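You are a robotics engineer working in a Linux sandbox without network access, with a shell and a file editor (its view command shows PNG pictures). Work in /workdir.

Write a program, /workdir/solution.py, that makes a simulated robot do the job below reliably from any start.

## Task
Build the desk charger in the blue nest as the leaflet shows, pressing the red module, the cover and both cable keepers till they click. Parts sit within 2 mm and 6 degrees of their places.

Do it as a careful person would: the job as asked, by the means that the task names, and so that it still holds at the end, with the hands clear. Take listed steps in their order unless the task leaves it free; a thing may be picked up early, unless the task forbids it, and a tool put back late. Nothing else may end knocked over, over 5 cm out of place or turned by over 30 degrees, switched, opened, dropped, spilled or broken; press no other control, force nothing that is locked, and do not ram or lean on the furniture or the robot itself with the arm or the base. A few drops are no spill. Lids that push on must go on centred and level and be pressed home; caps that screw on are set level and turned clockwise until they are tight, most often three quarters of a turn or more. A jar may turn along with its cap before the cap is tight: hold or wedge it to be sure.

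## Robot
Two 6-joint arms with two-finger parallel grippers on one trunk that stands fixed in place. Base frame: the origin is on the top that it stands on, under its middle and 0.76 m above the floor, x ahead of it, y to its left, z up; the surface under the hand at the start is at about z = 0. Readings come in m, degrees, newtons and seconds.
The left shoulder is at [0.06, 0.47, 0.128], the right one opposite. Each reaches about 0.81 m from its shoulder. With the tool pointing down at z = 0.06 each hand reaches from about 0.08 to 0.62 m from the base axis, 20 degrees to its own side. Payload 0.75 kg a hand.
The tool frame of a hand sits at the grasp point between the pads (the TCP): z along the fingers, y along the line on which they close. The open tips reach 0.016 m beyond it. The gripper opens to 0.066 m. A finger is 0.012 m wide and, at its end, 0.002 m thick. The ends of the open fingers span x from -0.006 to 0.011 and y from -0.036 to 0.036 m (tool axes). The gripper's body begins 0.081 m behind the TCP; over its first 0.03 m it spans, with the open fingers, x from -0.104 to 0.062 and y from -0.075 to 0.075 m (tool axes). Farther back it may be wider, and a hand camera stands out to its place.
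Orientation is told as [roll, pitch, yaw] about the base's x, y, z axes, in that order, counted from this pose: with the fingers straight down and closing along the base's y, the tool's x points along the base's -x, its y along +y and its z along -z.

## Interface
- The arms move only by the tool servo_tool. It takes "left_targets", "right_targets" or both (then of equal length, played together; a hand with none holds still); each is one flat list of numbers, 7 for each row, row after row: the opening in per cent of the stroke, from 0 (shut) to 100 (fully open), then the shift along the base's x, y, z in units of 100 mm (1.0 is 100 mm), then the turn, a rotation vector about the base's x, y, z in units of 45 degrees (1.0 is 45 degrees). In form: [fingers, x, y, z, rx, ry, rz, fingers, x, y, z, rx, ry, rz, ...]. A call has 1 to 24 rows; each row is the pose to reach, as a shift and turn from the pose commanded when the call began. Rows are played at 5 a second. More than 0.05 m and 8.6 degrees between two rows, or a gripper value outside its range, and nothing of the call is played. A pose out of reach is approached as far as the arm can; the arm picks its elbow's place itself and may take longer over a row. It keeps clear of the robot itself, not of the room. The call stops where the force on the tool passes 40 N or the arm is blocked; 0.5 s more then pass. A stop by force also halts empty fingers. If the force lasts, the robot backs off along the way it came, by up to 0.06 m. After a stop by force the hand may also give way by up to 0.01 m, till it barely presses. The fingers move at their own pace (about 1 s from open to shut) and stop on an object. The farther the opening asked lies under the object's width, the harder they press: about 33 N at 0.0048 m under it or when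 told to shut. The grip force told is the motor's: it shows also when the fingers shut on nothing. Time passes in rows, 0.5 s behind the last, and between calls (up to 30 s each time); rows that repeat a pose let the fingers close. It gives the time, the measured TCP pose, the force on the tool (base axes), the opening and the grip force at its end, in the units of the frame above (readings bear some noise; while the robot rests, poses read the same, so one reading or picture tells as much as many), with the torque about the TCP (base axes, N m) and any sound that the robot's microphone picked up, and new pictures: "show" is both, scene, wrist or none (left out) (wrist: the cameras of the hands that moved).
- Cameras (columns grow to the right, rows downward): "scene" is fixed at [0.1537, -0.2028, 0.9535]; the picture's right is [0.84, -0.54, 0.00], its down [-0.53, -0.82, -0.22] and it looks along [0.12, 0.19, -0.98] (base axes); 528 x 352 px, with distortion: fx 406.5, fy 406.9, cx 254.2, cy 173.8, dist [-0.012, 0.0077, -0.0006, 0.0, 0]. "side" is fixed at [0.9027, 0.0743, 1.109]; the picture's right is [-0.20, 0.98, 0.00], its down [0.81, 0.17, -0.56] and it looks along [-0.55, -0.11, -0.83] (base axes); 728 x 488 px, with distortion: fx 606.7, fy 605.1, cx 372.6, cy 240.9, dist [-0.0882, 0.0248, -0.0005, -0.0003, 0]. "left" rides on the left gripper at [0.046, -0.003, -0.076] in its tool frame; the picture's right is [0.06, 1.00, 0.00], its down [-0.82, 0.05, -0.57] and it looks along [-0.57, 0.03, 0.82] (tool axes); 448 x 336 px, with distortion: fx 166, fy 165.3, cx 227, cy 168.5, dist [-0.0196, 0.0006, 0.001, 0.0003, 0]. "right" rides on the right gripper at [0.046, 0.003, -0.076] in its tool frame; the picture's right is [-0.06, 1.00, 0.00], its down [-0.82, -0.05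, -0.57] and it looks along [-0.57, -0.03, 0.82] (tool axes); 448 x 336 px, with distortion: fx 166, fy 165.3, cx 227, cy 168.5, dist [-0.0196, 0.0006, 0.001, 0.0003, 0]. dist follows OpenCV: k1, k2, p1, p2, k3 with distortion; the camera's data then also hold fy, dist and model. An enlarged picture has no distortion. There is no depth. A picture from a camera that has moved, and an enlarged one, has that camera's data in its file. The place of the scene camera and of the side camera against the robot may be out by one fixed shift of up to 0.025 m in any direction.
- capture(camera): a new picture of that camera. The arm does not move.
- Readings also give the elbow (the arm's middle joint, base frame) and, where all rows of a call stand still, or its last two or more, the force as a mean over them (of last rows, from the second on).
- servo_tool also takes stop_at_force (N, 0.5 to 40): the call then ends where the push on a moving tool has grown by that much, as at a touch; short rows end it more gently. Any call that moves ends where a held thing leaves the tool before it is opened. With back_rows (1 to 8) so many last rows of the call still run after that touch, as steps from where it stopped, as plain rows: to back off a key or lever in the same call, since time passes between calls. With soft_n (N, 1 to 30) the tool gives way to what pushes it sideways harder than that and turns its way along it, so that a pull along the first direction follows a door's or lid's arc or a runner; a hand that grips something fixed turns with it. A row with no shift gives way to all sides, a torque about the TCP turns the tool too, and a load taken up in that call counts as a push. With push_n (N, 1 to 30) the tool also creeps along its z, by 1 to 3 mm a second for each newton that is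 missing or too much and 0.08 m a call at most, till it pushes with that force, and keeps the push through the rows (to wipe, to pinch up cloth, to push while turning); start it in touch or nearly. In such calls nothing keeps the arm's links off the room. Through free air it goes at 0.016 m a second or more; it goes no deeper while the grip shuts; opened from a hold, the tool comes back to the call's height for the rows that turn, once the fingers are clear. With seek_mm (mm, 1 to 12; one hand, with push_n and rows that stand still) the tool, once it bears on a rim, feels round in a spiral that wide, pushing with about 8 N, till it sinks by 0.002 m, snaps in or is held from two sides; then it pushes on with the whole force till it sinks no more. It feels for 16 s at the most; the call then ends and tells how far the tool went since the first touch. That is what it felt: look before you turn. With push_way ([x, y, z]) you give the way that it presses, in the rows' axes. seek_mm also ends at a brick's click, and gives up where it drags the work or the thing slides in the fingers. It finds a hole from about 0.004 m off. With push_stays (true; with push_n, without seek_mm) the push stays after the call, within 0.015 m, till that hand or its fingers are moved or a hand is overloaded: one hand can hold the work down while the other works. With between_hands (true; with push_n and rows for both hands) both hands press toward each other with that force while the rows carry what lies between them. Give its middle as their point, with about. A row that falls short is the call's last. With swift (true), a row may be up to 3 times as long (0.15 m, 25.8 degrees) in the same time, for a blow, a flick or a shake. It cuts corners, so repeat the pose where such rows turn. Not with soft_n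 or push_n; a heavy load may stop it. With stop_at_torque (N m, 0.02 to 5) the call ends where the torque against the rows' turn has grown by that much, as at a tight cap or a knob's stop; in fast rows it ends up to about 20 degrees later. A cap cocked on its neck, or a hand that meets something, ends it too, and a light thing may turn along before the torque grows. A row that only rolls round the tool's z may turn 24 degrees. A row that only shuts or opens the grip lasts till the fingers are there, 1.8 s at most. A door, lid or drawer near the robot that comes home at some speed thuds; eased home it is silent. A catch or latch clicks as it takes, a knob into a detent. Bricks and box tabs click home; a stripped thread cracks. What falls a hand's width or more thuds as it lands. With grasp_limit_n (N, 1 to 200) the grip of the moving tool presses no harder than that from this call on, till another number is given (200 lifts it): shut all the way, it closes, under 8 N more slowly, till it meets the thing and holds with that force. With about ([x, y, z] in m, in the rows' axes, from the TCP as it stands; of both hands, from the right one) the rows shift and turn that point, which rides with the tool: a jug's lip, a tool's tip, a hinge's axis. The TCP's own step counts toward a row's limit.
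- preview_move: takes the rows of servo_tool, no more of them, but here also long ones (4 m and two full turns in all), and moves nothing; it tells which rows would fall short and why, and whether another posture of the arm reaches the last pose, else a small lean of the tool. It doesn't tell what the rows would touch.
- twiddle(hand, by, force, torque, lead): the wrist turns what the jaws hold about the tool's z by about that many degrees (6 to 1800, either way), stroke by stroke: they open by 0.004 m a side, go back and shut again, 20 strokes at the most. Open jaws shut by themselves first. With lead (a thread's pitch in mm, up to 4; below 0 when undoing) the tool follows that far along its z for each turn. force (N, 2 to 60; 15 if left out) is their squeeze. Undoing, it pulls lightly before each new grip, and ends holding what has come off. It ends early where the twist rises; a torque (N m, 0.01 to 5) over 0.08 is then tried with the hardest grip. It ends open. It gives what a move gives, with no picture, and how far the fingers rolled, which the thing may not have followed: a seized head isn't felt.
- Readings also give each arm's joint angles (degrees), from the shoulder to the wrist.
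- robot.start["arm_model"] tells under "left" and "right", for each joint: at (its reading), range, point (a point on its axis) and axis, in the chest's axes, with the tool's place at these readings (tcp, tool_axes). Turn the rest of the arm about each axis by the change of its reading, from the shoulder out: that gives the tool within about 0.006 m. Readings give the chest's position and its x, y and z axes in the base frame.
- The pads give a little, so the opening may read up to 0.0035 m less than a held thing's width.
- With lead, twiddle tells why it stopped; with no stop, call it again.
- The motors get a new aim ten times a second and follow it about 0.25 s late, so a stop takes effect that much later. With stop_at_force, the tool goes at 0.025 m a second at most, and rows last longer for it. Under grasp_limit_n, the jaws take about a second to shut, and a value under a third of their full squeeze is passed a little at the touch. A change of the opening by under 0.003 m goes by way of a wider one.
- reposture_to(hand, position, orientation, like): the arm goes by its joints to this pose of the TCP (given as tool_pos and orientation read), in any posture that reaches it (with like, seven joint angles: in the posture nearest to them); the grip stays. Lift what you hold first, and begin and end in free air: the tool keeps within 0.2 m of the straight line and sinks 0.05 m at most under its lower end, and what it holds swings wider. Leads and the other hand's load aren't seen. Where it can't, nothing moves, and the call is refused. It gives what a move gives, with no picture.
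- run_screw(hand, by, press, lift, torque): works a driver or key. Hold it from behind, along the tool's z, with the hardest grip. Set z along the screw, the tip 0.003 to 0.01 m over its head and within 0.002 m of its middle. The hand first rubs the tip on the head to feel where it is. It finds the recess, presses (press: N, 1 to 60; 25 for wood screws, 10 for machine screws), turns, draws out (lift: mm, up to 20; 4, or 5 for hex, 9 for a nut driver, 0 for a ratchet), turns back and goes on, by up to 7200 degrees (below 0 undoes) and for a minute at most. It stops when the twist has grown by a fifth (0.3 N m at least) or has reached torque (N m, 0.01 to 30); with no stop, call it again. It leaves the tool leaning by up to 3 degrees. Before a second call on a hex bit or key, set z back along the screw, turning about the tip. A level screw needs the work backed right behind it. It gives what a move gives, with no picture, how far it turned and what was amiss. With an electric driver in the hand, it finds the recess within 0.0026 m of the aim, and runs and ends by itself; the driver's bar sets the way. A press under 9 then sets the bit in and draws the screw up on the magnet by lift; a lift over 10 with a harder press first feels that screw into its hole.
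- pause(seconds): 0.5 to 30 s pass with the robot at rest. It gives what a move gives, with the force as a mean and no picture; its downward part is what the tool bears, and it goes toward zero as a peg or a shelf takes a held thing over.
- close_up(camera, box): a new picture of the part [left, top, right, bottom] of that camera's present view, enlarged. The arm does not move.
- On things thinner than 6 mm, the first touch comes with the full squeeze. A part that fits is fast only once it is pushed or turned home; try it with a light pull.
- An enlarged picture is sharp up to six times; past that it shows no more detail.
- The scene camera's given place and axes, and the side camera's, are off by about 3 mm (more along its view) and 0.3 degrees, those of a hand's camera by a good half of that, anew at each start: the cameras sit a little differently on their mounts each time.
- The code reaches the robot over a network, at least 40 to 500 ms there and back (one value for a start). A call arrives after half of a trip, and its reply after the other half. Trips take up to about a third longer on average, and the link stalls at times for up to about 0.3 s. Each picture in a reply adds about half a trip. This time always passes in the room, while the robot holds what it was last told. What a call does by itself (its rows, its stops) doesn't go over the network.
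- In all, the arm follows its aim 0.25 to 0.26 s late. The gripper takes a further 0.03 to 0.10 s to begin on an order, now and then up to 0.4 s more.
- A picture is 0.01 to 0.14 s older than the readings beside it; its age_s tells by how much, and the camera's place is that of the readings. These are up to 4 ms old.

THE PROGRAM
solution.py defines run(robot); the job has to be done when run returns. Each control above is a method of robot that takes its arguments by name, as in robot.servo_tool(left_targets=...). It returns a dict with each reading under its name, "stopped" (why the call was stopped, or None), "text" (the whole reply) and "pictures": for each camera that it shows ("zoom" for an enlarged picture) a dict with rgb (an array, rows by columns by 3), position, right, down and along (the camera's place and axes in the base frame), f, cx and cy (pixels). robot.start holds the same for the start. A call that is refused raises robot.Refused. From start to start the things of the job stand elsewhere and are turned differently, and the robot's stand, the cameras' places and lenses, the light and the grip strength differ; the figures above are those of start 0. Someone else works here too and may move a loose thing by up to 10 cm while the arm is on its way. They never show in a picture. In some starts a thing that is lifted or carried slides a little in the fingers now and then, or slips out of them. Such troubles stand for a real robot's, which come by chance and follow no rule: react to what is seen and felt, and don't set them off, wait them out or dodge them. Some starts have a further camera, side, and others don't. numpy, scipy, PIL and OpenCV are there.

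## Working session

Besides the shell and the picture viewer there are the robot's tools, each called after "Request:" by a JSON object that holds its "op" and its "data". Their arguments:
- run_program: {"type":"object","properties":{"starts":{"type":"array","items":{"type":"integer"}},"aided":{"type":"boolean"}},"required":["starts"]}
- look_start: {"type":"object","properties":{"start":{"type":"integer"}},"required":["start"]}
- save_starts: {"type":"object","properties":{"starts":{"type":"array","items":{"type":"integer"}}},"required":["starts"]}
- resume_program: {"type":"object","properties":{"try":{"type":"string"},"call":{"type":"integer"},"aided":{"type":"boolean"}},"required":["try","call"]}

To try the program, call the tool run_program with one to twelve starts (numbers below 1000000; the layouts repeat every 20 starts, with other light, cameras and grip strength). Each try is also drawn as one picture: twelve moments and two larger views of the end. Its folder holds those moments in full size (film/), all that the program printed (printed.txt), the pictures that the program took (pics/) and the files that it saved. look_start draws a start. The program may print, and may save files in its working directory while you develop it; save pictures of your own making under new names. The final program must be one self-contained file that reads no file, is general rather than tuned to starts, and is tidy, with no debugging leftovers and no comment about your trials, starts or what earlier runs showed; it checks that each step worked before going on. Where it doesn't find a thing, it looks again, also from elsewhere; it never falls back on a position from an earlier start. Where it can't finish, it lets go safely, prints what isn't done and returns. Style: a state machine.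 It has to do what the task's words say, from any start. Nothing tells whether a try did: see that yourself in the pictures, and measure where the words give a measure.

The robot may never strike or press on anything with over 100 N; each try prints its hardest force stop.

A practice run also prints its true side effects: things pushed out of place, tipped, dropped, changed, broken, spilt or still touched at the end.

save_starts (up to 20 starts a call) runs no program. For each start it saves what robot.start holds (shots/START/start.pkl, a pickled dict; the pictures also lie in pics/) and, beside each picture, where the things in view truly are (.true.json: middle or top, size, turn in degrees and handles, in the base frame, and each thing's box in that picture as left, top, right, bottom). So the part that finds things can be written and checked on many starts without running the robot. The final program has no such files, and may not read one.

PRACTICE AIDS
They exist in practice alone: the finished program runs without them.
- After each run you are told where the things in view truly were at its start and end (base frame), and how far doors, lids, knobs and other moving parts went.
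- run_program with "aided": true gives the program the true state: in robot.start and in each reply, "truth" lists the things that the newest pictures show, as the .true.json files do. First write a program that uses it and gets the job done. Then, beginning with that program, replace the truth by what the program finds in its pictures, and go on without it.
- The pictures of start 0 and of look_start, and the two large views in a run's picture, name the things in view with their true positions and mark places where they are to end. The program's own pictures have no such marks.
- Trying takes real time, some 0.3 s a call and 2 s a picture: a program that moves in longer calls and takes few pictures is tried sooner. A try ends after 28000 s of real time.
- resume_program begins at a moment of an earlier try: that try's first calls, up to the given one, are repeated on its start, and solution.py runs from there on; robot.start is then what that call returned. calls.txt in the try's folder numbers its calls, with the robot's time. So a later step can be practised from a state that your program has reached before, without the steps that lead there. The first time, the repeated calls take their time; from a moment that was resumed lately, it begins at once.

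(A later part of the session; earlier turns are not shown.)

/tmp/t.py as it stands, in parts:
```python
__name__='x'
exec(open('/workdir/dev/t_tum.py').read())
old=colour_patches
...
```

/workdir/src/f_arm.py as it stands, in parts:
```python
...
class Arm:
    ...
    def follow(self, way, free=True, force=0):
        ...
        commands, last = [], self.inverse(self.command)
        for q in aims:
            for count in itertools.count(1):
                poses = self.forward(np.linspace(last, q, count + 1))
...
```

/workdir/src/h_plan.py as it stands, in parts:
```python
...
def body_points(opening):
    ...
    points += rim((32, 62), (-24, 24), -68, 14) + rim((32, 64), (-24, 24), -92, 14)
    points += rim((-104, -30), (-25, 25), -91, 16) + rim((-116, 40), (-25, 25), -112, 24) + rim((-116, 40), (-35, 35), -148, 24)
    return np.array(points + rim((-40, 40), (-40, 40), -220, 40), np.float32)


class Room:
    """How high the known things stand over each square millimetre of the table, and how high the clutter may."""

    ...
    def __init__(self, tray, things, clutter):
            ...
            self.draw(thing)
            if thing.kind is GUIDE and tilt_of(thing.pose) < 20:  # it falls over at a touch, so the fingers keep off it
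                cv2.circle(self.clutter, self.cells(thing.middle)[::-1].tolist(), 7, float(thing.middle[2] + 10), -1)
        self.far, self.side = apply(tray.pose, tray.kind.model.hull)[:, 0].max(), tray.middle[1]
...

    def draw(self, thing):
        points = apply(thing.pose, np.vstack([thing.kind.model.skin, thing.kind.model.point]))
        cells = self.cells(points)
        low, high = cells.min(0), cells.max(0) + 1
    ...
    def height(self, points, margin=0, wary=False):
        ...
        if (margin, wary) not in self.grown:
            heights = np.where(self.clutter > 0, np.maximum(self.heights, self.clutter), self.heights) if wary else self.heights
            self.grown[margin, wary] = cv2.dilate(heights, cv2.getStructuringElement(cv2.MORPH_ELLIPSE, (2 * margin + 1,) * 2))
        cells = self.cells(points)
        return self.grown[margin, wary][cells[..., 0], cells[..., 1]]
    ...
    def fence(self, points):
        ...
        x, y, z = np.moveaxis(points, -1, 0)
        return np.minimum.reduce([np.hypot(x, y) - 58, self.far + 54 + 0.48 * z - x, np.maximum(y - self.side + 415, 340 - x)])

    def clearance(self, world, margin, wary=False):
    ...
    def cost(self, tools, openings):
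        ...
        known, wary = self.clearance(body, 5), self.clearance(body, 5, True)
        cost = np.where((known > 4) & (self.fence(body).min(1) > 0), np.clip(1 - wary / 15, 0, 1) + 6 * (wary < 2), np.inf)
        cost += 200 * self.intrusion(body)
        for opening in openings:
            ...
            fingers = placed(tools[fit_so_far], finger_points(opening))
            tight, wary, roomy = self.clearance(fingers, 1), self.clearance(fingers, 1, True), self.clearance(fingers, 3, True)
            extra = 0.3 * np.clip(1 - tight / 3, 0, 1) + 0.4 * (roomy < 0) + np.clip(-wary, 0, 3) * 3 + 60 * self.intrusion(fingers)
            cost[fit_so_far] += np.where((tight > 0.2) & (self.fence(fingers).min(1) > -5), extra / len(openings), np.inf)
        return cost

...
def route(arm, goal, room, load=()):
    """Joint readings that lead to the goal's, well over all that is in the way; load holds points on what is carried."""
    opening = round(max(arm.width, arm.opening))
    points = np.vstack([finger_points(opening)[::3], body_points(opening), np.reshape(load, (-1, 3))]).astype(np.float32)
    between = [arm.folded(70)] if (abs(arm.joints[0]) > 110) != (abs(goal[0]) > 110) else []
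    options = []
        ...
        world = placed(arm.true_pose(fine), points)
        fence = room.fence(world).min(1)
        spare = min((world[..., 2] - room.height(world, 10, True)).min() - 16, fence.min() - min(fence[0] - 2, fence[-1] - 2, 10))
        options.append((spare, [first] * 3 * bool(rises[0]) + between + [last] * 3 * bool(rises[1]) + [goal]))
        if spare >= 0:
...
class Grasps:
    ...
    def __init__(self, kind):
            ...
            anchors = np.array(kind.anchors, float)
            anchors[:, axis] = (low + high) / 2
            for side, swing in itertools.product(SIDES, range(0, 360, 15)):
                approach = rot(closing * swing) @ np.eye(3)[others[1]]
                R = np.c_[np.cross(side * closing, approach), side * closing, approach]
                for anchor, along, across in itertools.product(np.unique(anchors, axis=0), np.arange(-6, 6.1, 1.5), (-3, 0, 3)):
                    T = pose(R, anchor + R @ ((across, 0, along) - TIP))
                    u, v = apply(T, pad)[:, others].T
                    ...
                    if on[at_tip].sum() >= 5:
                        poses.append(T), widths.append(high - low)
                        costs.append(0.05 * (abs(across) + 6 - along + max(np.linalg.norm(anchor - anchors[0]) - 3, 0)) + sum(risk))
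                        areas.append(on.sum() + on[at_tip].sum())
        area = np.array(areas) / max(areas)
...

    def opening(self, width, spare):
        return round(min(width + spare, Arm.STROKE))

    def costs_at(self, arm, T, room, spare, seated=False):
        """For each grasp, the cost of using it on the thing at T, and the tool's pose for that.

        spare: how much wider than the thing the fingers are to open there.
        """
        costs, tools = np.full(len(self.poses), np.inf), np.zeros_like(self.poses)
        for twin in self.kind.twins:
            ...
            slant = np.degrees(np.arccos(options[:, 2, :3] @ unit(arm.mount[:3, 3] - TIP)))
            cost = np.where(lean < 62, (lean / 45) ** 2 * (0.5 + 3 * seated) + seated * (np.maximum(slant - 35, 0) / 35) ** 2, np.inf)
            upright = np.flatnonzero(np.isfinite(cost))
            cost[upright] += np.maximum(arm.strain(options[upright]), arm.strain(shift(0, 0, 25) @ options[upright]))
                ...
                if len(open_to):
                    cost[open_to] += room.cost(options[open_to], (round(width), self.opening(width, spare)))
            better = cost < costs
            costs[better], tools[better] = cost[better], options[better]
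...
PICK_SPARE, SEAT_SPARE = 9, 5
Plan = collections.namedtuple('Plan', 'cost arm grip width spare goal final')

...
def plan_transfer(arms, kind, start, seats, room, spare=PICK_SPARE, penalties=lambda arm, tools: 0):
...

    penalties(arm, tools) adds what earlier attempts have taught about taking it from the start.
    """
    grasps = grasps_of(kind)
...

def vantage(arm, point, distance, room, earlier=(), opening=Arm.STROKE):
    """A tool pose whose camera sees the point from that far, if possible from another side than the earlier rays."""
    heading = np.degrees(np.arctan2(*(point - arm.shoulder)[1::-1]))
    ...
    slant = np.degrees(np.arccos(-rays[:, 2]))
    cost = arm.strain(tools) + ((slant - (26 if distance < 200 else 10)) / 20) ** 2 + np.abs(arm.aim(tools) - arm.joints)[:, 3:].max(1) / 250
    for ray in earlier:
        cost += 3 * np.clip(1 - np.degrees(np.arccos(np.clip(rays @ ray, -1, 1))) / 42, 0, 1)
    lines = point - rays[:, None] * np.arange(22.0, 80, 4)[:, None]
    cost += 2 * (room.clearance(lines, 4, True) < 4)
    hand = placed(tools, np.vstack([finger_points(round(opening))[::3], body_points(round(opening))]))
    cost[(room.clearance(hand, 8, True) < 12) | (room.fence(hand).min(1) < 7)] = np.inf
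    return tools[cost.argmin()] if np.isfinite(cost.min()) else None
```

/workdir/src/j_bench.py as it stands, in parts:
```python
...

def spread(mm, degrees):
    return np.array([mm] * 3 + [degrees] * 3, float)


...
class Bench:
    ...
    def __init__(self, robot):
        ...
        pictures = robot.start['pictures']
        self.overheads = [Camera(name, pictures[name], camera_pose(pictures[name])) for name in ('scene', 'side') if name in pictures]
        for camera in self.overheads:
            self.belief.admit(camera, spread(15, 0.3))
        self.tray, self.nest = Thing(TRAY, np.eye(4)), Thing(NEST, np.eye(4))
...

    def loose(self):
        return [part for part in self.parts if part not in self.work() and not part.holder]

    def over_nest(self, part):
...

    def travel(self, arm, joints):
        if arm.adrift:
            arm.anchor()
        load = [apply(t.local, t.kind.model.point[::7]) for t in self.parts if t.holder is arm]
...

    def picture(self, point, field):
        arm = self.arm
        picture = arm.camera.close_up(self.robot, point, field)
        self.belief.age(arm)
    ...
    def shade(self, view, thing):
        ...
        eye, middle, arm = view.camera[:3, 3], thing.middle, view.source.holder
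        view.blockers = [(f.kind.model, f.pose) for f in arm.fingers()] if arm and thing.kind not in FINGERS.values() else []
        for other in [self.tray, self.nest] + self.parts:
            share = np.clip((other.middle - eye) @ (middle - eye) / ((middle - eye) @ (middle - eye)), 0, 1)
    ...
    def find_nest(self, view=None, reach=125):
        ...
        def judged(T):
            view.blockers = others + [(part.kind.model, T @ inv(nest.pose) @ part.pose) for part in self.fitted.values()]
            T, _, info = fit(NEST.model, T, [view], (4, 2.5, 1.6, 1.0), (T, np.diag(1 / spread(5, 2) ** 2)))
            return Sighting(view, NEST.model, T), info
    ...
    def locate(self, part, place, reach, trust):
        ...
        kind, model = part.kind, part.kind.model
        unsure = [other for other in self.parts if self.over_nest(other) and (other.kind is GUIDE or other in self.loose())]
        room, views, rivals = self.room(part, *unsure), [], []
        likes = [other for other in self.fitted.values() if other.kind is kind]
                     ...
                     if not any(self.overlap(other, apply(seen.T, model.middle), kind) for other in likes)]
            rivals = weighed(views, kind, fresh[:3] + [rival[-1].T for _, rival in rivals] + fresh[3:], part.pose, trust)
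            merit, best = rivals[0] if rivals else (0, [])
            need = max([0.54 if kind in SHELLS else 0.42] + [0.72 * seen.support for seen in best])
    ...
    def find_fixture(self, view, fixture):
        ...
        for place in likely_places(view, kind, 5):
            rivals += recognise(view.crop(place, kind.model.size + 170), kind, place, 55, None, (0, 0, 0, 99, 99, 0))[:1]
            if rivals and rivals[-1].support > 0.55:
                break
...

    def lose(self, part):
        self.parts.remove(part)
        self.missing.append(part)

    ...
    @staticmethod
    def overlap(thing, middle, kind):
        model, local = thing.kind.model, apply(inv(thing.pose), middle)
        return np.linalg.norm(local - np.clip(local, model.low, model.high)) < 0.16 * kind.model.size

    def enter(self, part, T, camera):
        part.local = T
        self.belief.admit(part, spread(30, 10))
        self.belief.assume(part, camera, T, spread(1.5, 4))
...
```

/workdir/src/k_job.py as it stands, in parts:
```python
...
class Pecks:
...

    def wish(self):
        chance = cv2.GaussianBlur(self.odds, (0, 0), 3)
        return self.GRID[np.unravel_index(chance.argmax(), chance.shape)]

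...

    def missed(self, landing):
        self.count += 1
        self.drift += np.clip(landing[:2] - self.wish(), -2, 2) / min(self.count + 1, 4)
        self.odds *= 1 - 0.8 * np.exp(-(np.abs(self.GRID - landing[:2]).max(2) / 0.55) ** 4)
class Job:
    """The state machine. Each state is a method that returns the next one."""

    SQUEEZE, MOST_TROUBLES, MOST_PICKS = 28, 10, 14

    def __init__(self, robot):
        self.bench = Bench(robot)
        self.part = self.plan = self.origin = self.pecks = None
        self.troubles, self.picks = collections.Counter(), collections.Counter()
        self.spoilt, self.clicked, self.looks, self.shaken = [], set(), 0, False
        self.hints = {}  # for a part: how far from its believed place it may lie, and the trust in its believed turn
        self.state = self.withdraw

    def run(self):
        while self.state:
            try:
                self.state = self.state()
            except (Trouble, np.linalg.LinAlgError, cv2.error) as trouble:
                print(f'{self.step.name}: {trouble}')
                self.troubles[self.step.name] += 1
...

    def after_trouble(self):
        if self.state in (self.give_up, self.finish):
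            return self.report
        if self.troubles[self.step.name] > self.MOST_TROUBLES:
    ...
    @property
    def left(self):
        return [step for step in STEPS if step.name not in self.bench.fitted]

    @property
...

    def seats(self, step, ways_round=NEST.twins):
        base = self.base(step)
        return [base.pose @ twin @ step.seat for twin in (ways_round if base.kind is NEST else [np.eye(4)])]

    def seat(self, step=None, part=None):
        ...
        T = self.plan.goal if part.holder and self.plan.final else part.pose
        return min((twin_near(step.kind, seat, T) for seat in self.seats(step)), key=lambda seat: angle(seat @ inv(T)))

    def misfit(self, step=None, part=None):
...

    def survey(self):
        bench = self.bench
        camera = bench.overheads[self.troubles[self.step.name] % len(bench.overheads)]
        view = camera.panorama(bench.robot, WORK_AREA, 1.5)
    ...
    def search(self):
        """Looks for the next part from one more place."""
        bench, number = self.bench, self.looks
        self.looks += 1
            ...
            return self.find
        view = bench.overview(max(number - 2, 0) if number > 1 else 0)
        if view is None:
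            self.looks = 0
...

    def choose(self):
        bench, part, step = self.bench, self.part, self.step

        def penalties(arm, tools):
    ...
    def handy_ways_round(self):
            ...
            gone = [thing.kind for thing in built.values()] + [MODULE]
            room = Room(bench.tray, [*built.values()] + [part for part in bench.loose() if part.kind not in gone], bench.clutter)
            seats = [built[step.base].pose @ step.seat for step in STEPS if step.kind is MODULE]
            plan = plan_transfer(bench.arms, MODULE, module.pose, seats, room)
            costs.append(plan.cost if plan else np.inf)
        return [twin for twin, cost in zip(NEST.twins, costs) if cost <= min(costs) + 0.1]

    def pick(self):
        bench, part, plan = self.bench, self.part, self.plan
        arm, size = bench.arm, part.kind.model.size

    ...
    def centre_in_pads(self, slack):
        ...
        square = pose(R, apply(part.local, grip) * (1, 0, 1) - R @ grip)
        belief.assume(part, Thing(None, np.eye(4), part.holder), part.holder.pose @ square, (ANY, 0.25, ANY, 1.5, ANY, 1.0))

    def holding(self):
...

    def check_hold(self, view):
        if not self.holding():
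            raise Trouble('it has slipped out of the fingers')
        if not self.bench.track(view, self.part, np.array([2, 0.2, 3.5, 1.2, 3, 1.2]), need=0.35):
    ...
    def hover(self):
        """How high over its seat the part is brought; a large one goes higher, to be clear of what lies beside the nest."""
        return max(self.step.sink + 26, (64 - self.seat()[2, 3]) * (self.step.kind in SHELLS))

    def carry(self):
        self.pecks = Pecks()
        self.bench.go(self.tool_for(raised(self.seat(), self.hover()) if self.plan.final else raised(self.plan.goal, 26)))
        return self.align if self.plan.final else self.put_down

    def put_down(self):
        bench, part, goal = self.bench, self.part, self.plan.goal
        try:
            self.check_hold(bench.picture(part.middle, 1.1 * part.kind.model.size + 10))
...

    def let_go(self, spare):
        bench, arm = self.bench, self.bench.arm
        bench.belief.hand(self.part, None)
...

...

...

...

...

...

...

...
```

```bash
cd /workdir; cat > /tmp/tidy2.py <<'EOF'
import sys; sys.path.insert(0,'/workdir/dev')
from ed import edit
edit('/workdir/src/h_plan.py',
('''    points += rim((-104, -30), (-25, 25), -91, 16) + rim((-116, 40), (-25, 25), -112, 24) + rim((-116, 40), (-35, 35), -148, 24)
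    return np.array(points + rim((-40, 40), (-40, 40), -220, 40), np.float32)
''','''    points += rim((-104, -30), (-25, 25), -91, 16) + rim((-116, 40), (-25, 25), -112, 24)
    points += rim((-116, 40), (-35, 35), -148, 24) + rim((-40, 40), (-40, 40), -220, 40)
    return np.array(points, np.float32)
'''),
('''            if thing.kind is GUIDE and tilt_of(thing.pose) < 20:  # it falls over at a touch, so the fingers keep off it
''','''            if thing.kind is GUIDE and tilt_of(thing.pose) < 20:  # it tips at a touch, so the fingers keep off it
'''),
('''    def draw(self, thing):
''','''    def draw(self, thing):
        """Raises the heights to a thing's surface."""
'''),
('''            heights = np.where(self.clutter > 0, np.maximum(self.heights, self.clutter), self.heights) if wary else self.heights
            self.grown[margin, wary] = cv2.dilate(heights, cv2.getStructuringElement(cv2.MORPH_ELLIPSE, (2 * margin + 1,) * 2))
''','''            heights, disc = self.heights, cv2.getStructuringElement(cv2.MORPH_ELLIPSE, (2 * margin + 1,) * 2)
            if wary:
                heights = np.where(self.clutter > 0, np.maximum(heights, self.clutter), heights)
            self.grown[margin, wary] = cv2.dilate(heights, disc)
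'''),
('''        return np.minimum.reduce([np.hypot(x, y) - 58, self.far + 54 + 0.48 * z - x, np.maximum(y - self.side + 415, 340 - x)])
''','''        pole = np.hypot(x, y) - 58
        leaflet = self.far + 54 + 0.48 * z - x
        feeder = np.maximum(y - self.side + 415, 340 - x)
        return np.minimum.reduce([pole, leaflet, feeder])
'''),
('''        cost = np.where((known > 4) & (self.fence(body).min(1) > 0), np.clip(1 - wary / 15, 0, 1) + 6 * (wary < 2), np.inf)
''','''        clear = (known > 4) & (self.fence(body).min(1) > 0)
        cost = np.where(clear, np.clip(1 - wary / 15, 0, 1) + 6 * (wary < 2), np.inf)
'''),
('''            tight, wary, roomy = self.clearance(fingers, 1), self.clearance(fingers, 1, True), self.clearance(fingers, 3, True)
            extra = 0.3 * np.clip(1 - tight / 3, 0, 1) + 0.4 * (roomy < 0) + np.clip(-wary, 0, 3) * 3 + 60 * self.intrusion(fingers)
            cost[fit_so_far] += np.where((tight > 0.2) & (self.fence(fingers).min(1) > -5), extra / len(openings), np.inf)
''','''            known = self.clearance(fingers, 1)
            wary, roomy = self.clearance(fingers, 1, True), self.clearance(fingers, 3, True)
            clear = (known > 0.2) & (self.fence(fingers).min(1) > -5)
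            extra = 0.3 * np.clip(1 - known / 3, 0, 1) + 0.4 * (roomy < 0) + np.clip(-wary, 0, 3) * 3
            cost[fit_so_far] += np.where(clear, (extra + 60 * self.intrusion(fingers)) / len(openings), np.inf)
'''),
('''    """Joint readings that lead to the goal's, well over all that is in the way; load holds points on what is carried."""
''','''    """Joint readings that lead to the goal's, well over all that is in the way; load is points on what is carried."""
'''),
('''    points = np.vstack([finger_points(opening)[::3], body_points(opening), np.reshape(load, (-1, 3))]).astype(np.float32)
''','''    points = np.vstack([hand_points(opening), np.reshape(load, (-1, 3))]).astype(np.float32)
'''),
('''class Room:
''','''def hand_points(opening):
    return np.vstack([finger_points(opening)[::3], body_points(opening)])


class Room:
'''),
('''        fence = room.fence(world).min(1)
        spare = min((world[..., 2] - room.height(world, 10, True)).min() - 16, fence.min() - min(fence[0] - 2, fence[-1] - 2, 10))
''','''        fence, over = room.fence(world).min(1), room.clearance(world, 10, True)
        spare = min(over.min() - 16, fence.min() - min(fence[0] - 2, fence[-1] - 2, 10))
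'''),
('''            anchors[:, axis] = (low + high) / 2
''','''            anchors[:, axis] = (low + high) / 2
            aims = list(itertools.product(np.unique(anchors, axis=0), np.arange(-6, 6.1, 1.5), (-3, 0, 3)))
'''),
('''in itertools.product(np.unique(anchors, axis=0), np.arange(-6, 6.1, 1.5), (-3, 0, 3)):
''','''in aims:
'''),
('''                        poses.append(T), widths.append(high - low)
                        costs.append(0.05 * (abs(across) + 6 - along + max(np.linalg.norm(anchor - anchors[0]) - 3, 0)) + sum(risk))
''','''                        off_centre = abs(across) + 6 - along + max(np.linalg.norm(anchor - anchors[0]) - 3, 0)
                        poses.append(T)
                        widths.append(high - low)
                        costs.append(0.05 * off_centre + sum(risk))
'''),
('''    def opening(self, width, spare):
        return round(min(width + spare, Arm.STROKE))

''',''),
('''            cost = np.where(lean < 62, (lean / 45) ** 2 * (0.5 + 3 * seated) + seated * (np.maximum(slant - 35, 0) / 35) ** 2, np.inf)
''','''            cost = (lean / 45) ** 2 * (0.5 + 3 * seated) + seated * (np.maximum(slant - 35, 0) / 35) ** 2
            cost = np.where(lean < 62, cost, np.inf)
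'''),
('''                    cost[open_to] += room.cost(options[open_to], (round(width), self.opening(width, spare)))
''','''                    cost[open_to] += room.cost(options[open_to], (round(width), round(min(width + spare, Arm.STROKE))))
'''),
('''        spare: how much wider than the thing the fingers are to open there.
''','''        spare: how much wider than the thing the fingers are to open there.
        seated: the thing is to be fitted there, so the hand's camera has to look down on it.
'''),
('''Plan = collections.namedtuple(''','''
# One move of a part: grip is the tool's pose in the part's frame, width the part's between the fingers,
# goal the part's pose at the end, and final whether that is its seat or a stop on the way.
Plan = collections.namedtuple('''),
('''    cost = arm.strain(tools) + ((slant - (26 if distance < 200 else 10)) / 20) ** 2 + np.abs(arm.aim(tools) - arm.joints)[:, 3:].max(1) / 250
''','''    cost = arm.strain(tools) + ((slant - (26 if distance < 200 else 10)) / 20) ** 2
    cost += np.abs(arm.aim(tools) - arm.joints)[:, 3:].max(1) / 250
'''),
('''def vantage(arm, point, distance, room, earlier=(), opening=Arm.STROKE):
''','''def vantage(arm, point, distance, room, earlier):
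'''),
('''    hand = placed(tools, np.vstack([finger_points(round(opening))[::3], body_points(round(opening))]))
''','''    hand = placed(tools, hand_points(round(Arm.STROKE)))
'''),
('''    penalties(arm, tools) adds what earlier attempts have taught about taking it from the start.
''','''    Where no grasp suits both the start and a seat, the move is to a stop on the table, for a new grasp.
    penalties(arm, tools) adds to the cost of taking the part with the tool at these poses.
'''))
edit('/workdir/src/j_bench.py',
('''        self.overheads = [Camera(name, pictures[name], camera_pose(pictures[name])) for name in ('scene', 'side') if name in pictures]
''','''        self.overheads = [Camera(name, pictures[name], camera_pose(pictures[name]))
                          for name in ('scene', 'side') if name in pictures]
'''),
('''    def travel(self, arm, joints):
''','''    def travel(self, arm, joints):
        """Takes an arm to these joint readings, over all that is in the way."""
'''),
('''    def picture(self, point, field):
''','''    def picture(self, point, field):
        """The working hand's view of a field that wide round a point."""
'''),
('''        view.blockers = [(f.kind.model, f.pose) for f in arm.fingers()] if arm and thing.kind not in FINGERS.values() else []
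''','''        fingers = arm.fingers() if arm and thing.kind not in FINGERS.values() else []
        view.blockers = [(finger.kind.model, finger.pose) for finger in fingers]
'''),
('''            view.blockers = others + [(part.kind.model, T @ inv(nest.pose) @ part.pose) for part in self.fitted.values()]
''','''            motion = T @ inv(nest.pose)
            view.blockers = others + [(part.kind.model, motion @ part.pose) for part in self.fitted.values()]
'''),
('''        unsure = [other for other in self.parts if self.over_nest(other) and (other.kind is GUIDE or other in self.loose())]
''','''        unsure = [other for other in filter(self.over_nest, self.parts) if other.kind is GUIDE or other in self.loose()]
'''),
('''            rivals = weighed(views, kind, fresh[:3] + [rival[-1].T for _, rival in rivals] + fresh[3:], part.pose, trust)
''','''            earlier = [rival[-1].T for _, rival in rivals]
            rivals = weighed(views, kind, fresh[:3] + earlier + fresh[3:], part.pose, trust)
'''),
('''            rivals += recognise(view.crop(place, kind.model.size + 170), kind, place, 55, None, (0, 0, 0, 99, 99, 0))[:1]
''','''            near = view.crop(place, kind.model.size + 170)
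            rivals += recognise(near, kind, place, 55, None, (0, 0, 0, 99, 99, 0))[:1]
'''),
('''    def enter(self, part, T, camera):
''','''    def enter(self, part, T, camera):
        """Takes in that a missing part seems to be at this pose."""
'''),
('''    def overlap(thing, middle, kind):
''','''    def overlap(thing, middle, kind):
        """Whether a part of this kind, with its middle there, would be inside the thing."""
'''),
('''    def loose(self):
''','''    def loose(self):
        """The parts that are known to lie somewhere, neither fitted nor held."""
'''),
('''    def lose(self, part):
''','''    def lose(self, part):
        """Counts a part as missing."""
'''),
('''def spread(mm, degrees):
''','''def spread(mm, degrees):
    """Standard deviations for the six parts of a step."""
'''))
edit('/workdir/src/k_job.py',
('''    def wish(self):
''','''    def wish(self):
        """The spot, from the believed seat, where the hole most likely is."""
'''),
('''    def missed(self, landing):
''','''    def missed(self, landing):
        """Takes in that the part did not go home where it landed."""
'''),
('''    """The state machine. Each state is a method that returns the next one."""
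''','''    """The state machine. Each state is a method that returns the next one.

    At first:        withdraw > survey
    For each step:   find > choose > pick > carry > align > insert > check > accept
    At the end:      inspect > finish > report
    Not in sight:    find > search > find
    For a new grasp: carry > put_down > find
    No click yet:    check > press > accept
    After Trouble:   recover > review > inspect > find, or after too much of it give_up > finish
    """
'''),
('''    def run(self):
''','''    def run(self):
        """Goes from state to state; a fit that breaks down on a picture counts as trouble too."""
'''),
('''            except (Trouble, np.linalg.LinAlgError, cv2.error) as trouble:
''','''            except (Trouble, ValueError, IndexError, cv2.error) as trouble:
'''),
('''    def after_trouble(self):
''','''    def after_trouble(self):
        """The state that follows when the present one has failed."""
'''),
('''    def left(self):
''','''    def left(self):
        """The steps that are not done."""
'''),
('''    def seats(self, step, ways_round=NEST.twins):
''','''    def seats(self, step, ways_round=NEST.twins):
        """The poses in which a step's part is in its place; in the nest it may go either way round."""
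'''),
('''        return min((twin_near(step.kind, seat, T) for seat in self.seats(step)), key=lambda seat: angle(seat @ inv(T)))
''','''        return min((twin_near(step.kind, seat, T) for seat in self.seats(step)), key=lambda seat: angle(seat @ inv(T)))
'''),
('''    def survey(self):
''','''    def survey(self):
        """Finds the tray, the nest and the parts with a fixed camera."""
'''),
('''        """Looks for the next part from one more place."""
''','''        """Looks for the next part from one more place: twice from above, then in the nest, then all over the table."""
'''),
('''        view = bench.overview(max(number - 2, 0) if number > 1 else 0)
''','''        view = bench.overview(max(number - 2, 0))
'''),
('''    def choose(self):
''','''    def choose(self):
        """Chooses the arm, the grasp and the goal; a grasp that has failed is shunned."""
'''),
('''            room = Room(bench.tray, [*built.values()] + [part for part in bench.loose() if part.kind not in gone], bench.clutter)
''','''            things = [*built.values()] + [part for part in bench.loose() if part.kind not in gone]
'''),
('''            plan = plan_transfer(bench.arms, MODULE, module.pose, seats, room)
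''','''            plan = plan_transfer(bench.arms, MODULE, module.pose, seats, Room(bench.tray, things, bench.clutter))
'''),
('''    def pick(self):
''','''    def pick(self):
        """Takes hold of the part, lifts it and measures how it sits in the fingers."""
'''),
('''        belief.assume(part, Thing(None, np.eye(4), part.holder), part.holder.pose @ square, (ANY, 0.25, ANY, 1.5, ANY, 1.0))
''','''        tool = Thing(None, np.eye(4), part.holder)
        belief.assume(part, tool, part.holder.pose @ square, (ANY, 0.25, ANY, 1.5, ANY, 1.0))
'''),
('''    def check_hold(self, view):
''','''    def check_hold(self, view):
        """Makes sure that the part is still held, and measures where."""
'''),
('''        """How high over its seat the part is brought; a large one goes higher, to be clear of what lies beside the nest."""
''','''        """How high over its seat the part is brought; a large one has to clear what lies beside the nest."""
'''),
('''        self.pecks = Pecks()
        self.bench.go(self.tool_for(raised(self.seat(), self.hover()) if self.plan.final else raised(self.plan.goal, 26)))
''','''        """Brings the part over its goal."""
        self.pecks = Pecks()
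        over = raised(self.seat(), self.hover()) if self.plan.final else raised(self.plan.goal, 26)
        self.bench.go(self.tool_for(over))
'''),
('''    def put_down(self):
''','''    def put_down(self):
        """Sets the part on the table, to be taken up anew."""
'''),
('''    def let_go(self, spare):
''','''    def let_go(self, spare):
        """Stops pushing, opens the fingers by the spare and lifts the hand."""
'''),
('''        view = self.bench.picture((self.part.middle + apply(seat, model.middle)) / 2, max(0.9 * model.size, 45) + margin)
''','''        between = (self.part.middle + apply(seat, model.middle)) / 2
        view = self.bench.picture(between, max(0.9 * model.size, 45) + margin)
'''),
('''            way = [self.tool_for(middle @ shift(*sweep * np.sin(phase) * direction) @ turn(Z, 3 * np.sin(3 * phase))) for phase in phases]
            arm.follow(arm.aim(np.array(way)), False, 5)
''','''            way = [middle @ shift(*sweep * np.sin(a) * direction) @ turn(Z, 3 * np.sin(3 * a)) for a in phases]
            arm.follow(arm.aim(np.array([self.tool_for(T) for T in way])), free=False, force=5)
'''),
('''        for _ in range(2):
            views.append(bench.view_of(part.middle, 125 + 0.4 * part.kind.model.size, max(part.kind.model.size, 50) + 35, views))
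''','''        size = part.kind.model.size
        for _ in range(2):
            views.append(bench.view_of(part.middle, 125 + 0.4 * size, max(size, 50) + 35, views))
'''),
('''    def check(self):
''','''    def check(self):
        """Makes sure that the part sits in its place, and has clicked if it should."""
'''),
('''    def accept(self):
        bench, step = self.bench, self.step
        bench.belief.assume(self.part, self.base(step), self.seat(), (0.5, 0.5, 0.3, 0.5, 0.5, 10 if step.kind is GUIDE else 1))
''','''    def accept(self):
        """Counts the step as done. Before the cover hides the parts, and at the end, all are inspected."""
        bench, step = self.bench, self.step
        play = 0.5, 0.5, 0.3, 0.5, 0.5, 10 if step.kind is GUIDE else 1
        bench.belief.assume(self.part, self.base(step), self.seat(), play)
'''),
('''    def give_up(self):
''','''    def give_up(self):
        """Puts back what the hand holds."""
'''),
('''    def finish(self):
''','''    def finish(self):
        """Takes both hands clear of the work."""
'''),
('''        print('Not fitted: ' + ', '.join(step.name for step in self.left) if self.left else 'The charger is built.')
''','''        """Tells what is not done."""
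        fitted = self.bench.fitted
        silent = [step for step in STEPS if step.press and step.name in fitted and fitted[step.name] not in self.clicked]
        for heading, steps in (('Not fitted', self.left), ('In place, but not heard to click', silent)):
            if steps:
                print(f'{heading}: ' + ', '.join(step.name for step in steps))
        if not self.left and not silent:
            print('The charger is built.')
'''))
EOF
python /tmp/tidy2.py; python dev/lint.py; for f in src/*.py; do awk -v f=$(basename $f) 'length>120{print f":"NR": "$0}' $f; done; cat dev/t_tum.py; cat /tmp/t.py; cat dev/fake.py
```

```text
never read: ['__call__', '_']
no doc: ['nest_solids', 'cooler_solids', 'module_solids', 'keeper_solids', 'block_kind', 'fitted', 'sighted', '__call__', 'cheapest', 'judged', 'penalties']
lines 2730 >120: 1 >125: 0 >130: 0 max 121
k_job.py:527:         silent = [step for step in STEPS if step.press and step.name in fitted and fitted[step.name] not in self.clicked]
exec(open('/workdir/dev/rep.py').read())
CASES=[('031_start301','INLET',(366,368)),('031_start303','MODULE',(258,260)),('031_start304','INLET',(284,286)),('031_start306','INLET',(275,277)),('031_start312','MODULE',(346,348)),('031_start315','INLET',(276,278))]
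class H:
    def __init__(s,d): s.holder=s; s.d=d
    def fingers(s): return [Thing(FINGERS[k],s.d['tool']@shift(0,k*s.d['width']/2,0)) for k in SIDES]
def replay(run,name,ns,reach,k=None,place=None):
    K=KINDS[name]; m=K.model; views=[]; rivals=[]; txt=''; t0=time.time()
    for n in ns:
        v=load(run,n); v.source=H(v.d)
        if place is None or k!='none':
            kk=[j for j,t in enumerate(v.d['things']) if t[0]==name][-1]
        else:
            v.d['things'].append((name,shift(*(place-m.middle)),False,False)); kk=len(v.d['things'])-1
        block(v,kk); room=room_of(v.d,kk); views.append(v)
        if place is None: place=apply(v.d['things'][kk][1],m.middle)
        found=recognise(v,K,place,reach,room); nf=len(found)
        found+=recognise_fallen(v,K,place,reach,room)
        fresh=[s.T for s in sorted(found,key=lambda s:-s.score)]
        rivals=weighed(views,K,fresh[:3]+[r[-1].T for _,r in rivals]+fresh[3:],np.eye(4),0)
        merit,best=rivals[0] if rivals else (0,[])
        need=max([0.42]+[0.72*s.support for s in best])
        good=[(w,s) for w,s in zip(views,best) if s.support>need and s.colour>0.55 and not room.buries(m,s.T)]
        txt+=' | +%d s%s m%.2f d%.2f g%d'%(len(found)-nf,','.join('%.2f'%s.support for s in best),merit,merit-(rivals[1][0] if len(rivals)>1 else -9),len(good))
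        if good and good[-1][0] is v: place,reach=apply(best[-1].T,m.middle),7
    T=best[-1].T if best else np.eye(4)
    print(v.name,name[:4],apply(T,m.middle).round(),'y%.0f t%.0f'%(yaw_of(T),tilt_of(T)),txt,'%.0fs'%(time.time()-t0))
    return v,T,room,len(good)
if __name__=='__main__':
  ims=[]
  for run,name,ns in CASES:
    v,T,room,g=replay(run,name,ns,65 if run[-3:]=='306' else 45); K=KINDS[name]
    ims.append(drawn(v,K.model,T))
    b=Bench(FR); base={n:P for n,P,h,f in v.d['things']}
    step=[s for s in STEPS if s.kind is K][0]; seats=[base['HOUSING' if name=='INLET' else 'BOARD']@step.seat]
    for _ in range(4):
        plans=[plan_transfer(b.arms,K,T,seats,room,sp) for sp in (9,3.5)]
        if any(plans): break
        room.lower(1.2)
    print('     plan',_,[p and (round(p.cost,1),p.width,p.final) for p in plans])
  sheet(ims,3,'/tmp/m.png')
__name__='x'
exec(open('/workdir/dev/t_tum.py').read())
old=colour_patches
def colour_patches(*a):
    r=list(old(*a)); print('   ',np.array(r).round().tolist()); return r
replay('032_start306','INLET',(281,),65)
for run,name,ns in CASES: replay(run,name,ns,65 if run[-3:]=='306' else 45)
# smoke test of the cover experiment / insert code with a fake ideal robot
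import sys,os,pickle,numpy as np
os.makedirs('/tmp/fake',exist_ok=True); os.chdir('/tmp/fake')
exec(open('/workdir/solution.py').read())
class Fake:
    class Refused(Exception): pass
    start=pickle.load(open('/workdir/shots/0/start.pkl','rb'))
    def __init__(s): s.state={k:v for k,v in s.start.items() if k!='pictures'}; s.T={}
    def rep(s):
        for side,T in s.T.items():
            s.state[side+'_tool_pos']=T[:3,3]/1000; s.state[side+'_orientation']=Rotation.from_matrix(T[:3,:3]@DOWN).as_euler('xyz',degrees=True)
        return dict(s.state,stopped=None,text='')
    def servo_tool(s,left_targets=None,right_targets=None,**k):
        side='left' if left_targets else 'right'; rows=np.reshape(left_targets or right_targets,(-1,7)); assert len(rows)<=24
        a=[a for a in JOB.bench.arms if a.side==side][0]
        C=nudged(a.command,rows[-1,1:]*(100,100,100,45,45,45)); q=a.inverse(C); s.T[side]=a.forward(q-a.offset(q))
        s.state[side+'_grip_width']=max(rows[-1,0]*.00066,JOB.plan.width/1000); return s.rep()
    def reposture_to(s,**k): return s.rep()
ROBOT=Counted(Fake()); JOB=job=Job(ROBOT); b=job.bench
b.tray.local=shift(395,0,0)@turn(Z,90); b.nest.local=shift(190,0,0)
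for t in (b.tray,b.nest): b.belief.admit(t,spread(1,1))
n=int(sys.argv[1])
for st,p in zip(STEPS[:n+1],list(b.missing)):
    b.enter(p,job.seats(st)[0],b.nest)
    if st is not STEPS[n]: b.fitted[st.name]=p
job.part=p; job.plan=plan_transfer(b.arms,p.kind,p.pose,[p.pose],b.room(p)); b.arm=arm=job.plan.arm
arm.reading=p.pose@job.plan.grip; arm.joints=arm.inverse(arm.reading); arm.command=arm.reading; arm.width=job.plan.width; b.belief.hand(p,arm); job.pecks=Pecks(); job.origin=p.pose
Job.look_at_seat=lambda *a:True
s=job.align
for _ in range(4):
    print(s.__name__); s=s()
    if s.__name__ not in('align','insert'): break
print(s.__name__,ROBOT.n)
```

```bash
cd /workdir; export OMP_NUM_THREADS=1 OPENBLAS_NUM_THREADS=1; python - <<'EOF'
import sys; sys.path.insert(0,'/workdir/dev')
from ed import edit
edit('/workdir/src/k_job.py',('''        fitted = self.bench.fitted
        silent = [step for step in STEPS if step.press and step.name in fitted and fitted[step.name] not in self.clicked]
''','''        done = [step for step in STEPS if step not in self.left]
        silent = [step for step in done if step.press and self.bench.fitted[step.name] not in self.clicked]
'''))
edit('/workdir/src/k_job.py',('''        done = [step for step in STEPS if step not in self.left]
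''','''        done = [step for step in STEPS if step.name in self.bench.fitted]
'''))
EOF
cat dev/rep.py; grep -n "STATE\|>>\|DROP\|drop\|enter\|lose\|adopt" runs/032_start306/log.txt | sed -n '/mains inlet/,$p' | head -70 | cut -c1-150; ls runs/032_start306/v | sed -n '/027/,/033/p' | grep -v "pkl\|o.png" | tr '\n' ' '
```

```text
# offline replay helpers
import sys,re
sys.path.insert(0,'/workdir/dev')
from lab import *
exec(src())
np.set_printoptions(precision=2,suppress=True,linewidth=170)
KINDS={k:v for k,v in list(globals().items()) if isinstance(v,Kind)}
TRUE={'HOUSING':'lower housing','BOARD':'main board','GUIDE':'light guide','COOLER':'cooling block','MODULE':'control module','INLET':'mains inlet','ORANGE_PORT':'orange port block','BLUE_PORT':'blue port block','COVER':'top cover','KEEPER':'cable keeper','NEST':'assembly nest'}
def load(run,n):
    f='/workdir/runs/%s/v/%04d'%(run,n); d=pickle.load(open(f+'.pkl','rb'))
    v=View(dict(rgb=np.array(Image.open(f+'.png').convert('RGB')).astype(np.float32),f=d['f'],cx=d['centre'][0],cy=d['centre'][1]),d['camera']); v.d=d; v.name=run[4:]+':%d'%n
    return v
def block(v,skip,fingers=True):
    d=v.d
    v.blockers=[(FINGERS[s].model,d['tool']@shift(0,s*d['width']/2,0)) for s in SIDES]*fingers
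    v.blockers+=[(KINDS[n].model,T) for k,(n,T,*_) in enumerate(d['things']) if k!=skip and np.linalg.norm(T[:3,3]-d['things'][skip][1][:3,3])<(KINDS[n].model.size/2+70)]
def room_of(d,skip):
    th=[Thing(KINDS[n],T) for k,(n,T,h,_) in enumerate(d['things']) if k!=skip and not h]
    return Room(th[0],th[1:],np.zeros(Room.SHAPE,np.float32))
def truth_of(v,name,near):
    c=[t for t in v.d['truth'] or [] if t['name']==TRUE[name]]
    return min(c,key=lambda t:np.linalg.norm(np.array(t['centre'])*1000-near)) if c else None
def drawn(v,model,T,text=''):
    im=np.clip(v.picture['rgb'],0,255).astype(np.uint8).copy(); c=Contour(v,model,T,1500)
    if len(c.index)>5:
        c.lay(T); c.search(4)
        for p,s in zip(c.pixels,c.support()):
            x,y=int(round(p[0])),int(round(p[1]))
            if 0<=x<im.shape[1] and 0<=y<im.shape[0]: im[y,x]=(0,255,255) if s>0.35 else (255,0,255)
    cv2.putText(im,v.name+' '+text,(3,12),0,0.42,(255,255,0)); return im
def locates(pat):
    for d in sorted(glob.glob('/workdir/runs/'+pat)):
        run=os.path.basename(d); first=None
        if not os.path.exists(d+'/log.txt'): continue
        for line in open(d+'/log.txt'):
            w=line.split()
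            if line.startswith('STATE'): first=int(w[1]) if 'find' in w else None
            elif w[:1]==['track'] and first is not None and w[1].isdigit(): first=int(w[1])
            elif w[:1]==['adopt'] and first is not None:
                ns=[n for n in range(first+1,int(w[1])+1) if os.path.exists(d+'/v/%04d.pkl'%n)]
                mid=np.array([float(x) for x in re.search(r'\[(.*?)\]',line).group(1).split()])
                yield run,w[2],ns,mid
class FR:
    start=pickle.load(open('/workdir/shots/0/start.pkl','rb'))
def tiles_of(run,last):
    """the overhead tiles of the panorama that ended with call `last`"""
    d='/workdir/runs/'+run+'/pics/'; out=[]
    ns=sorted(int(os.path.basename(f).split('_')[0]) for f in glob.glob(d+'*_zoom.json'))
    groups=[]
    for n in ns:
        e=json.load(open(d+'%03d_zoom.json'%n))
        if e['position'][2]>0.7:
            e['n']=n
            if groups and groups[-1][-1]['n']==n-1 and groups[-1][-1]['position']==e['position']: groups[-1].append(e)
            else: groups.append([e])
    g=min(groups,key=lambda g:abs(g[-1]['n']-last))
    for e in g: e['rgb']=np.array(Image.open(d+'%03d_zoom.png'%e['n']).convert('RGB')).astype(np.float32)
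    return g
def bench_of(run,last=0):
    g=tiles_of(run,last); cam=Camera('scene',g[0],camera_pose(g[0]))
    b=Bench(FR); b.overheads=[cam]; b.belief.admit(cam,spread(15,.3))
    for a in b.arms: a.joints=a.folded(150)
    return b,top_view(g,cam,WORK_AREA,1.5)
NM={id(v):k for k,v in KINDS.items()}
312:STATE 217 mains inlet find t=438 real=860
315:   adopt 0221 INLET [332.19 149.67  22.03] yaw -50.5 tilt 0.5 sup [0.74 0.86] z [22.41 21.82]
317:STATE 221 mains inlet choose t=446 real=874
319:STATE 221 mains inlet pick t=446 real=874
327:STATE 229 mains inlet carry t=462 real=898
329:>> PRACTICE DROP mains inlet way [241. 125.  88.]
331:STATE 233 mains inlet align t=471 real=910
332:>> mains inlet: it has slipped out of the fingers
333:STATE 234 mains inlet recover t=471 real=912
335:STATE 235 mains inlet review t=474 real=915
341:STATE 248 mains inlet inspect t=489 real=941
356:STATE 250 mains inlet find t=493 real=949
359:   lose INLET [145. 101.  33.]
360:STATE 254 mains inlet search t=505 real=981
364:   lose KEEPER [521.  -4.   7.]
365:   lose KEEPER [397.  69.  19.]
366:   enter KEEPER [521.  -4.   8.] yaw 27 tilt 1
367:   enter KEEPER [397.  70.  20.] yaw 59 tilt 1
368:STATE 265 mains inlet find t=517 real=1025
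369:STATE 265 mains inlet search t=517 real=1025
372:   lose KEEPER [521.  -4.   8.]
373:   lose KEEPER [397.  70.  20.]
374:   enter KEEPER [521.  -4.   8.] yaw 27 tilt 1
375:   enter KEEPER [397.  70.  20.] yaw 59 tilt 1
376:   enter INLET [381.  46.  23.] yaw -9 tilt 93
377:STATE 274 mains inlet find t=517 real=1075
380:   lose INLET [381.  46.  23.]
381:STATE 279 mains inlet search t=567 real=1116
382:   enter INLET [188. 126.  26.] yaw 0 tilt 0
383:STATE 279 mains inlet find t=567 real=1116
387:   lose INLET [188. 126.  26.]
388:STATE 286 mains inlet search t=594 real=1172
391:   lose KEEPER [520.  -4.   8.]
392:   lose KEEPER [397.  69.  20.]
393:   enter KEEPER [520.  -4.   8.] yaw 28 tilt 1
394:   enter KEEPER [397.  70.  20.] yaw 59 tilt 0
395:   enter INLET [485. 409.  12.] yaw 147 tilt 95
396:STATE 294 mains inlet find t=607 real=1209
399:   lose INLET [485. 409.  12.]
400:STATE 299 mains inlet search t=630 real=1243
403:   enter INLET [ 357. -106.    9.] yaw 0 tilt 90
404:STATE 304 mains inlet find t=646 real=1272
407:   lose INLET [ 357. -106.    9.]
408:STATE 308 mains inlet search t=661 real=1297
411:   lose KEEPER [520.  -4.   8.]
412:   lose KEEPER [397.  70.  20.]
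413:   enter KEEPER [519.  -3.   8.] yaw 29 tilt 3
414:   enter INLET [500. 199.  25.] yaw 44 tilt 89
415:   enter KEEPER [396.  71.  20.] yaw 59 tilt 0
416:STATE 313 mains inlet find t=675 real=1326
419:   lose INLET [500. 199.  25.]
420:STATE 317 mains inlet search t=692 real=1351
422:   enter INLET [430. 394.   9.] yaw -99 tilt 90
423:STATE 319 mains inlet find t=697 real=1363
426:   lose INLET [430. 394.   9.]
427:STATE 323 mains inlet search t=710 real=1383
430:   enter INLET [268.  28.  13.] yaw -143 tilt 90
431:STATE 327 mains inlet find t=723 real=1408
434:   lose INLET [268.  28.  13.]
435:STATE 331 mains inlet search t=736 real=1429
438:   lose KEEPER [396.  71.  20.]
439:   enter KEEPER [396.  70.  20.] yaw 58 tilt 1
440:   enter INLET [378. 217.  21.] yaw -64 tilt 89
441:STATE 335 mains inlet find t=749 real=1456
444:   lose INLET [378. 217.  21.]
445:STATE 339 mains inlet search t=764 real=1479
447:   enter INLET [476. 322.   9.] yaw 175 tilt 91
448:STATE 341 mains inlet find t=767 real=1490
451:   lose INLET [476. 322.   9.]
452:STATE 346 mains inlet search t=784 real=1516
0027.png 0029.png 0031.png 0274p.jpg 0277.png 0279.png 0281.png 0284.png 0286.png 0294p.jpg 0297.png 0299.png 0304.png 0306.png 0308.png 0313.png 0315.png 0317.png 0319.png 0321.png 0323.png 0327.png 0329.png 
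```

```bash
cd /workdir; d=runs/032_start306/v; ls $d | grep "^02[3-8]" | grep -v pkl | tr '\n' ' '; python dev/mont.py /tmp/m.png 3 1 $d/0250.png $d/0252.png $d/0254.png $d/0281.png $d/0284.png $d/0286.png
```

```text
0234.png 0246p.jpg 0248.png 0250.png 0250o.png 0252.png 0254.png 0265p.jpg 0274p.jpg 0277.png 0279.png 0281.png 0284.png 0286.png 
```

View /tmp/m.png

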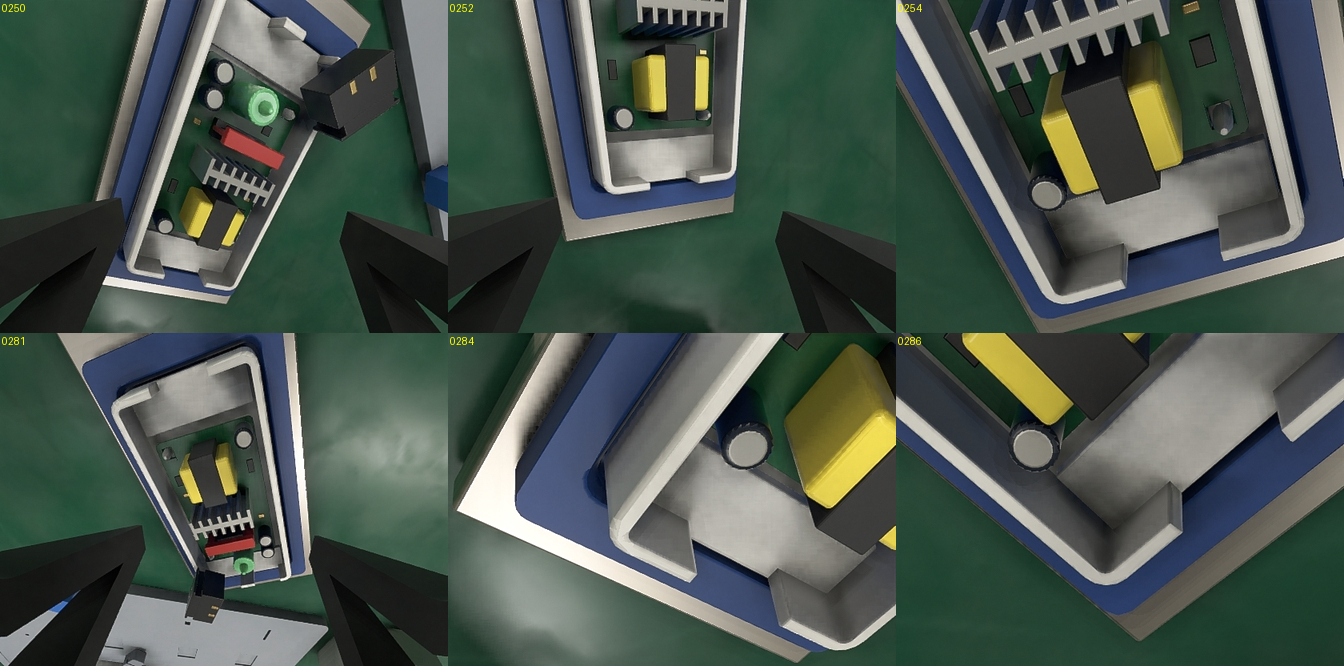

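```bash
cd /workdir; export OMP_NUM_THREADS=1 OPENBLAS_NUM_THREADS=1; cat > /tmp/t.py <<'EOF'
__name__='x'
exec(open('/workdir/dev/t_tum.py').read())
v=load('032_start306',250); N=v.d['things'][1][1]; print(truth_of(v,'INLET',N[:3,3]))
old=colour_patches
def colour_patches(*a):
    r=list(old(*a)); print('   ',np.array(r).round().tolist()); return r
for s in (1,):
  for n in (250,281):
    replay('032_start306','INLET',(n,),48,'none',apply(N,(35*s,0,30)))
EOF
python /tmp/t.py
```

```text
{'name': 'mains inlet', 'centre': [0.241, 0.125, 0.047], 'size': [0.018, 0.026, 0.021], 'yaw': 85.0, 'tilt': 0, 'foot_top_z': [0.036, 0.057]}
    [[237.0, 123.0, 42.0], [280.0, 98.0, 6.0], [221.0, 121.0, 34.0]]
start306:250 INLE [241. 125.  47.] y-95 t1  | +14 s0.64 m0.73 d0.36 g1 8s
    [[163.0, 133.0, 30.0], [174.0, 138.0, 38.0], [179.0, 97.0, 32.0]]
start306:281 INLE [241. 125.  47.] y-93 t2  | +0 s0.57 m0.48 d0.26 g1 7s
```

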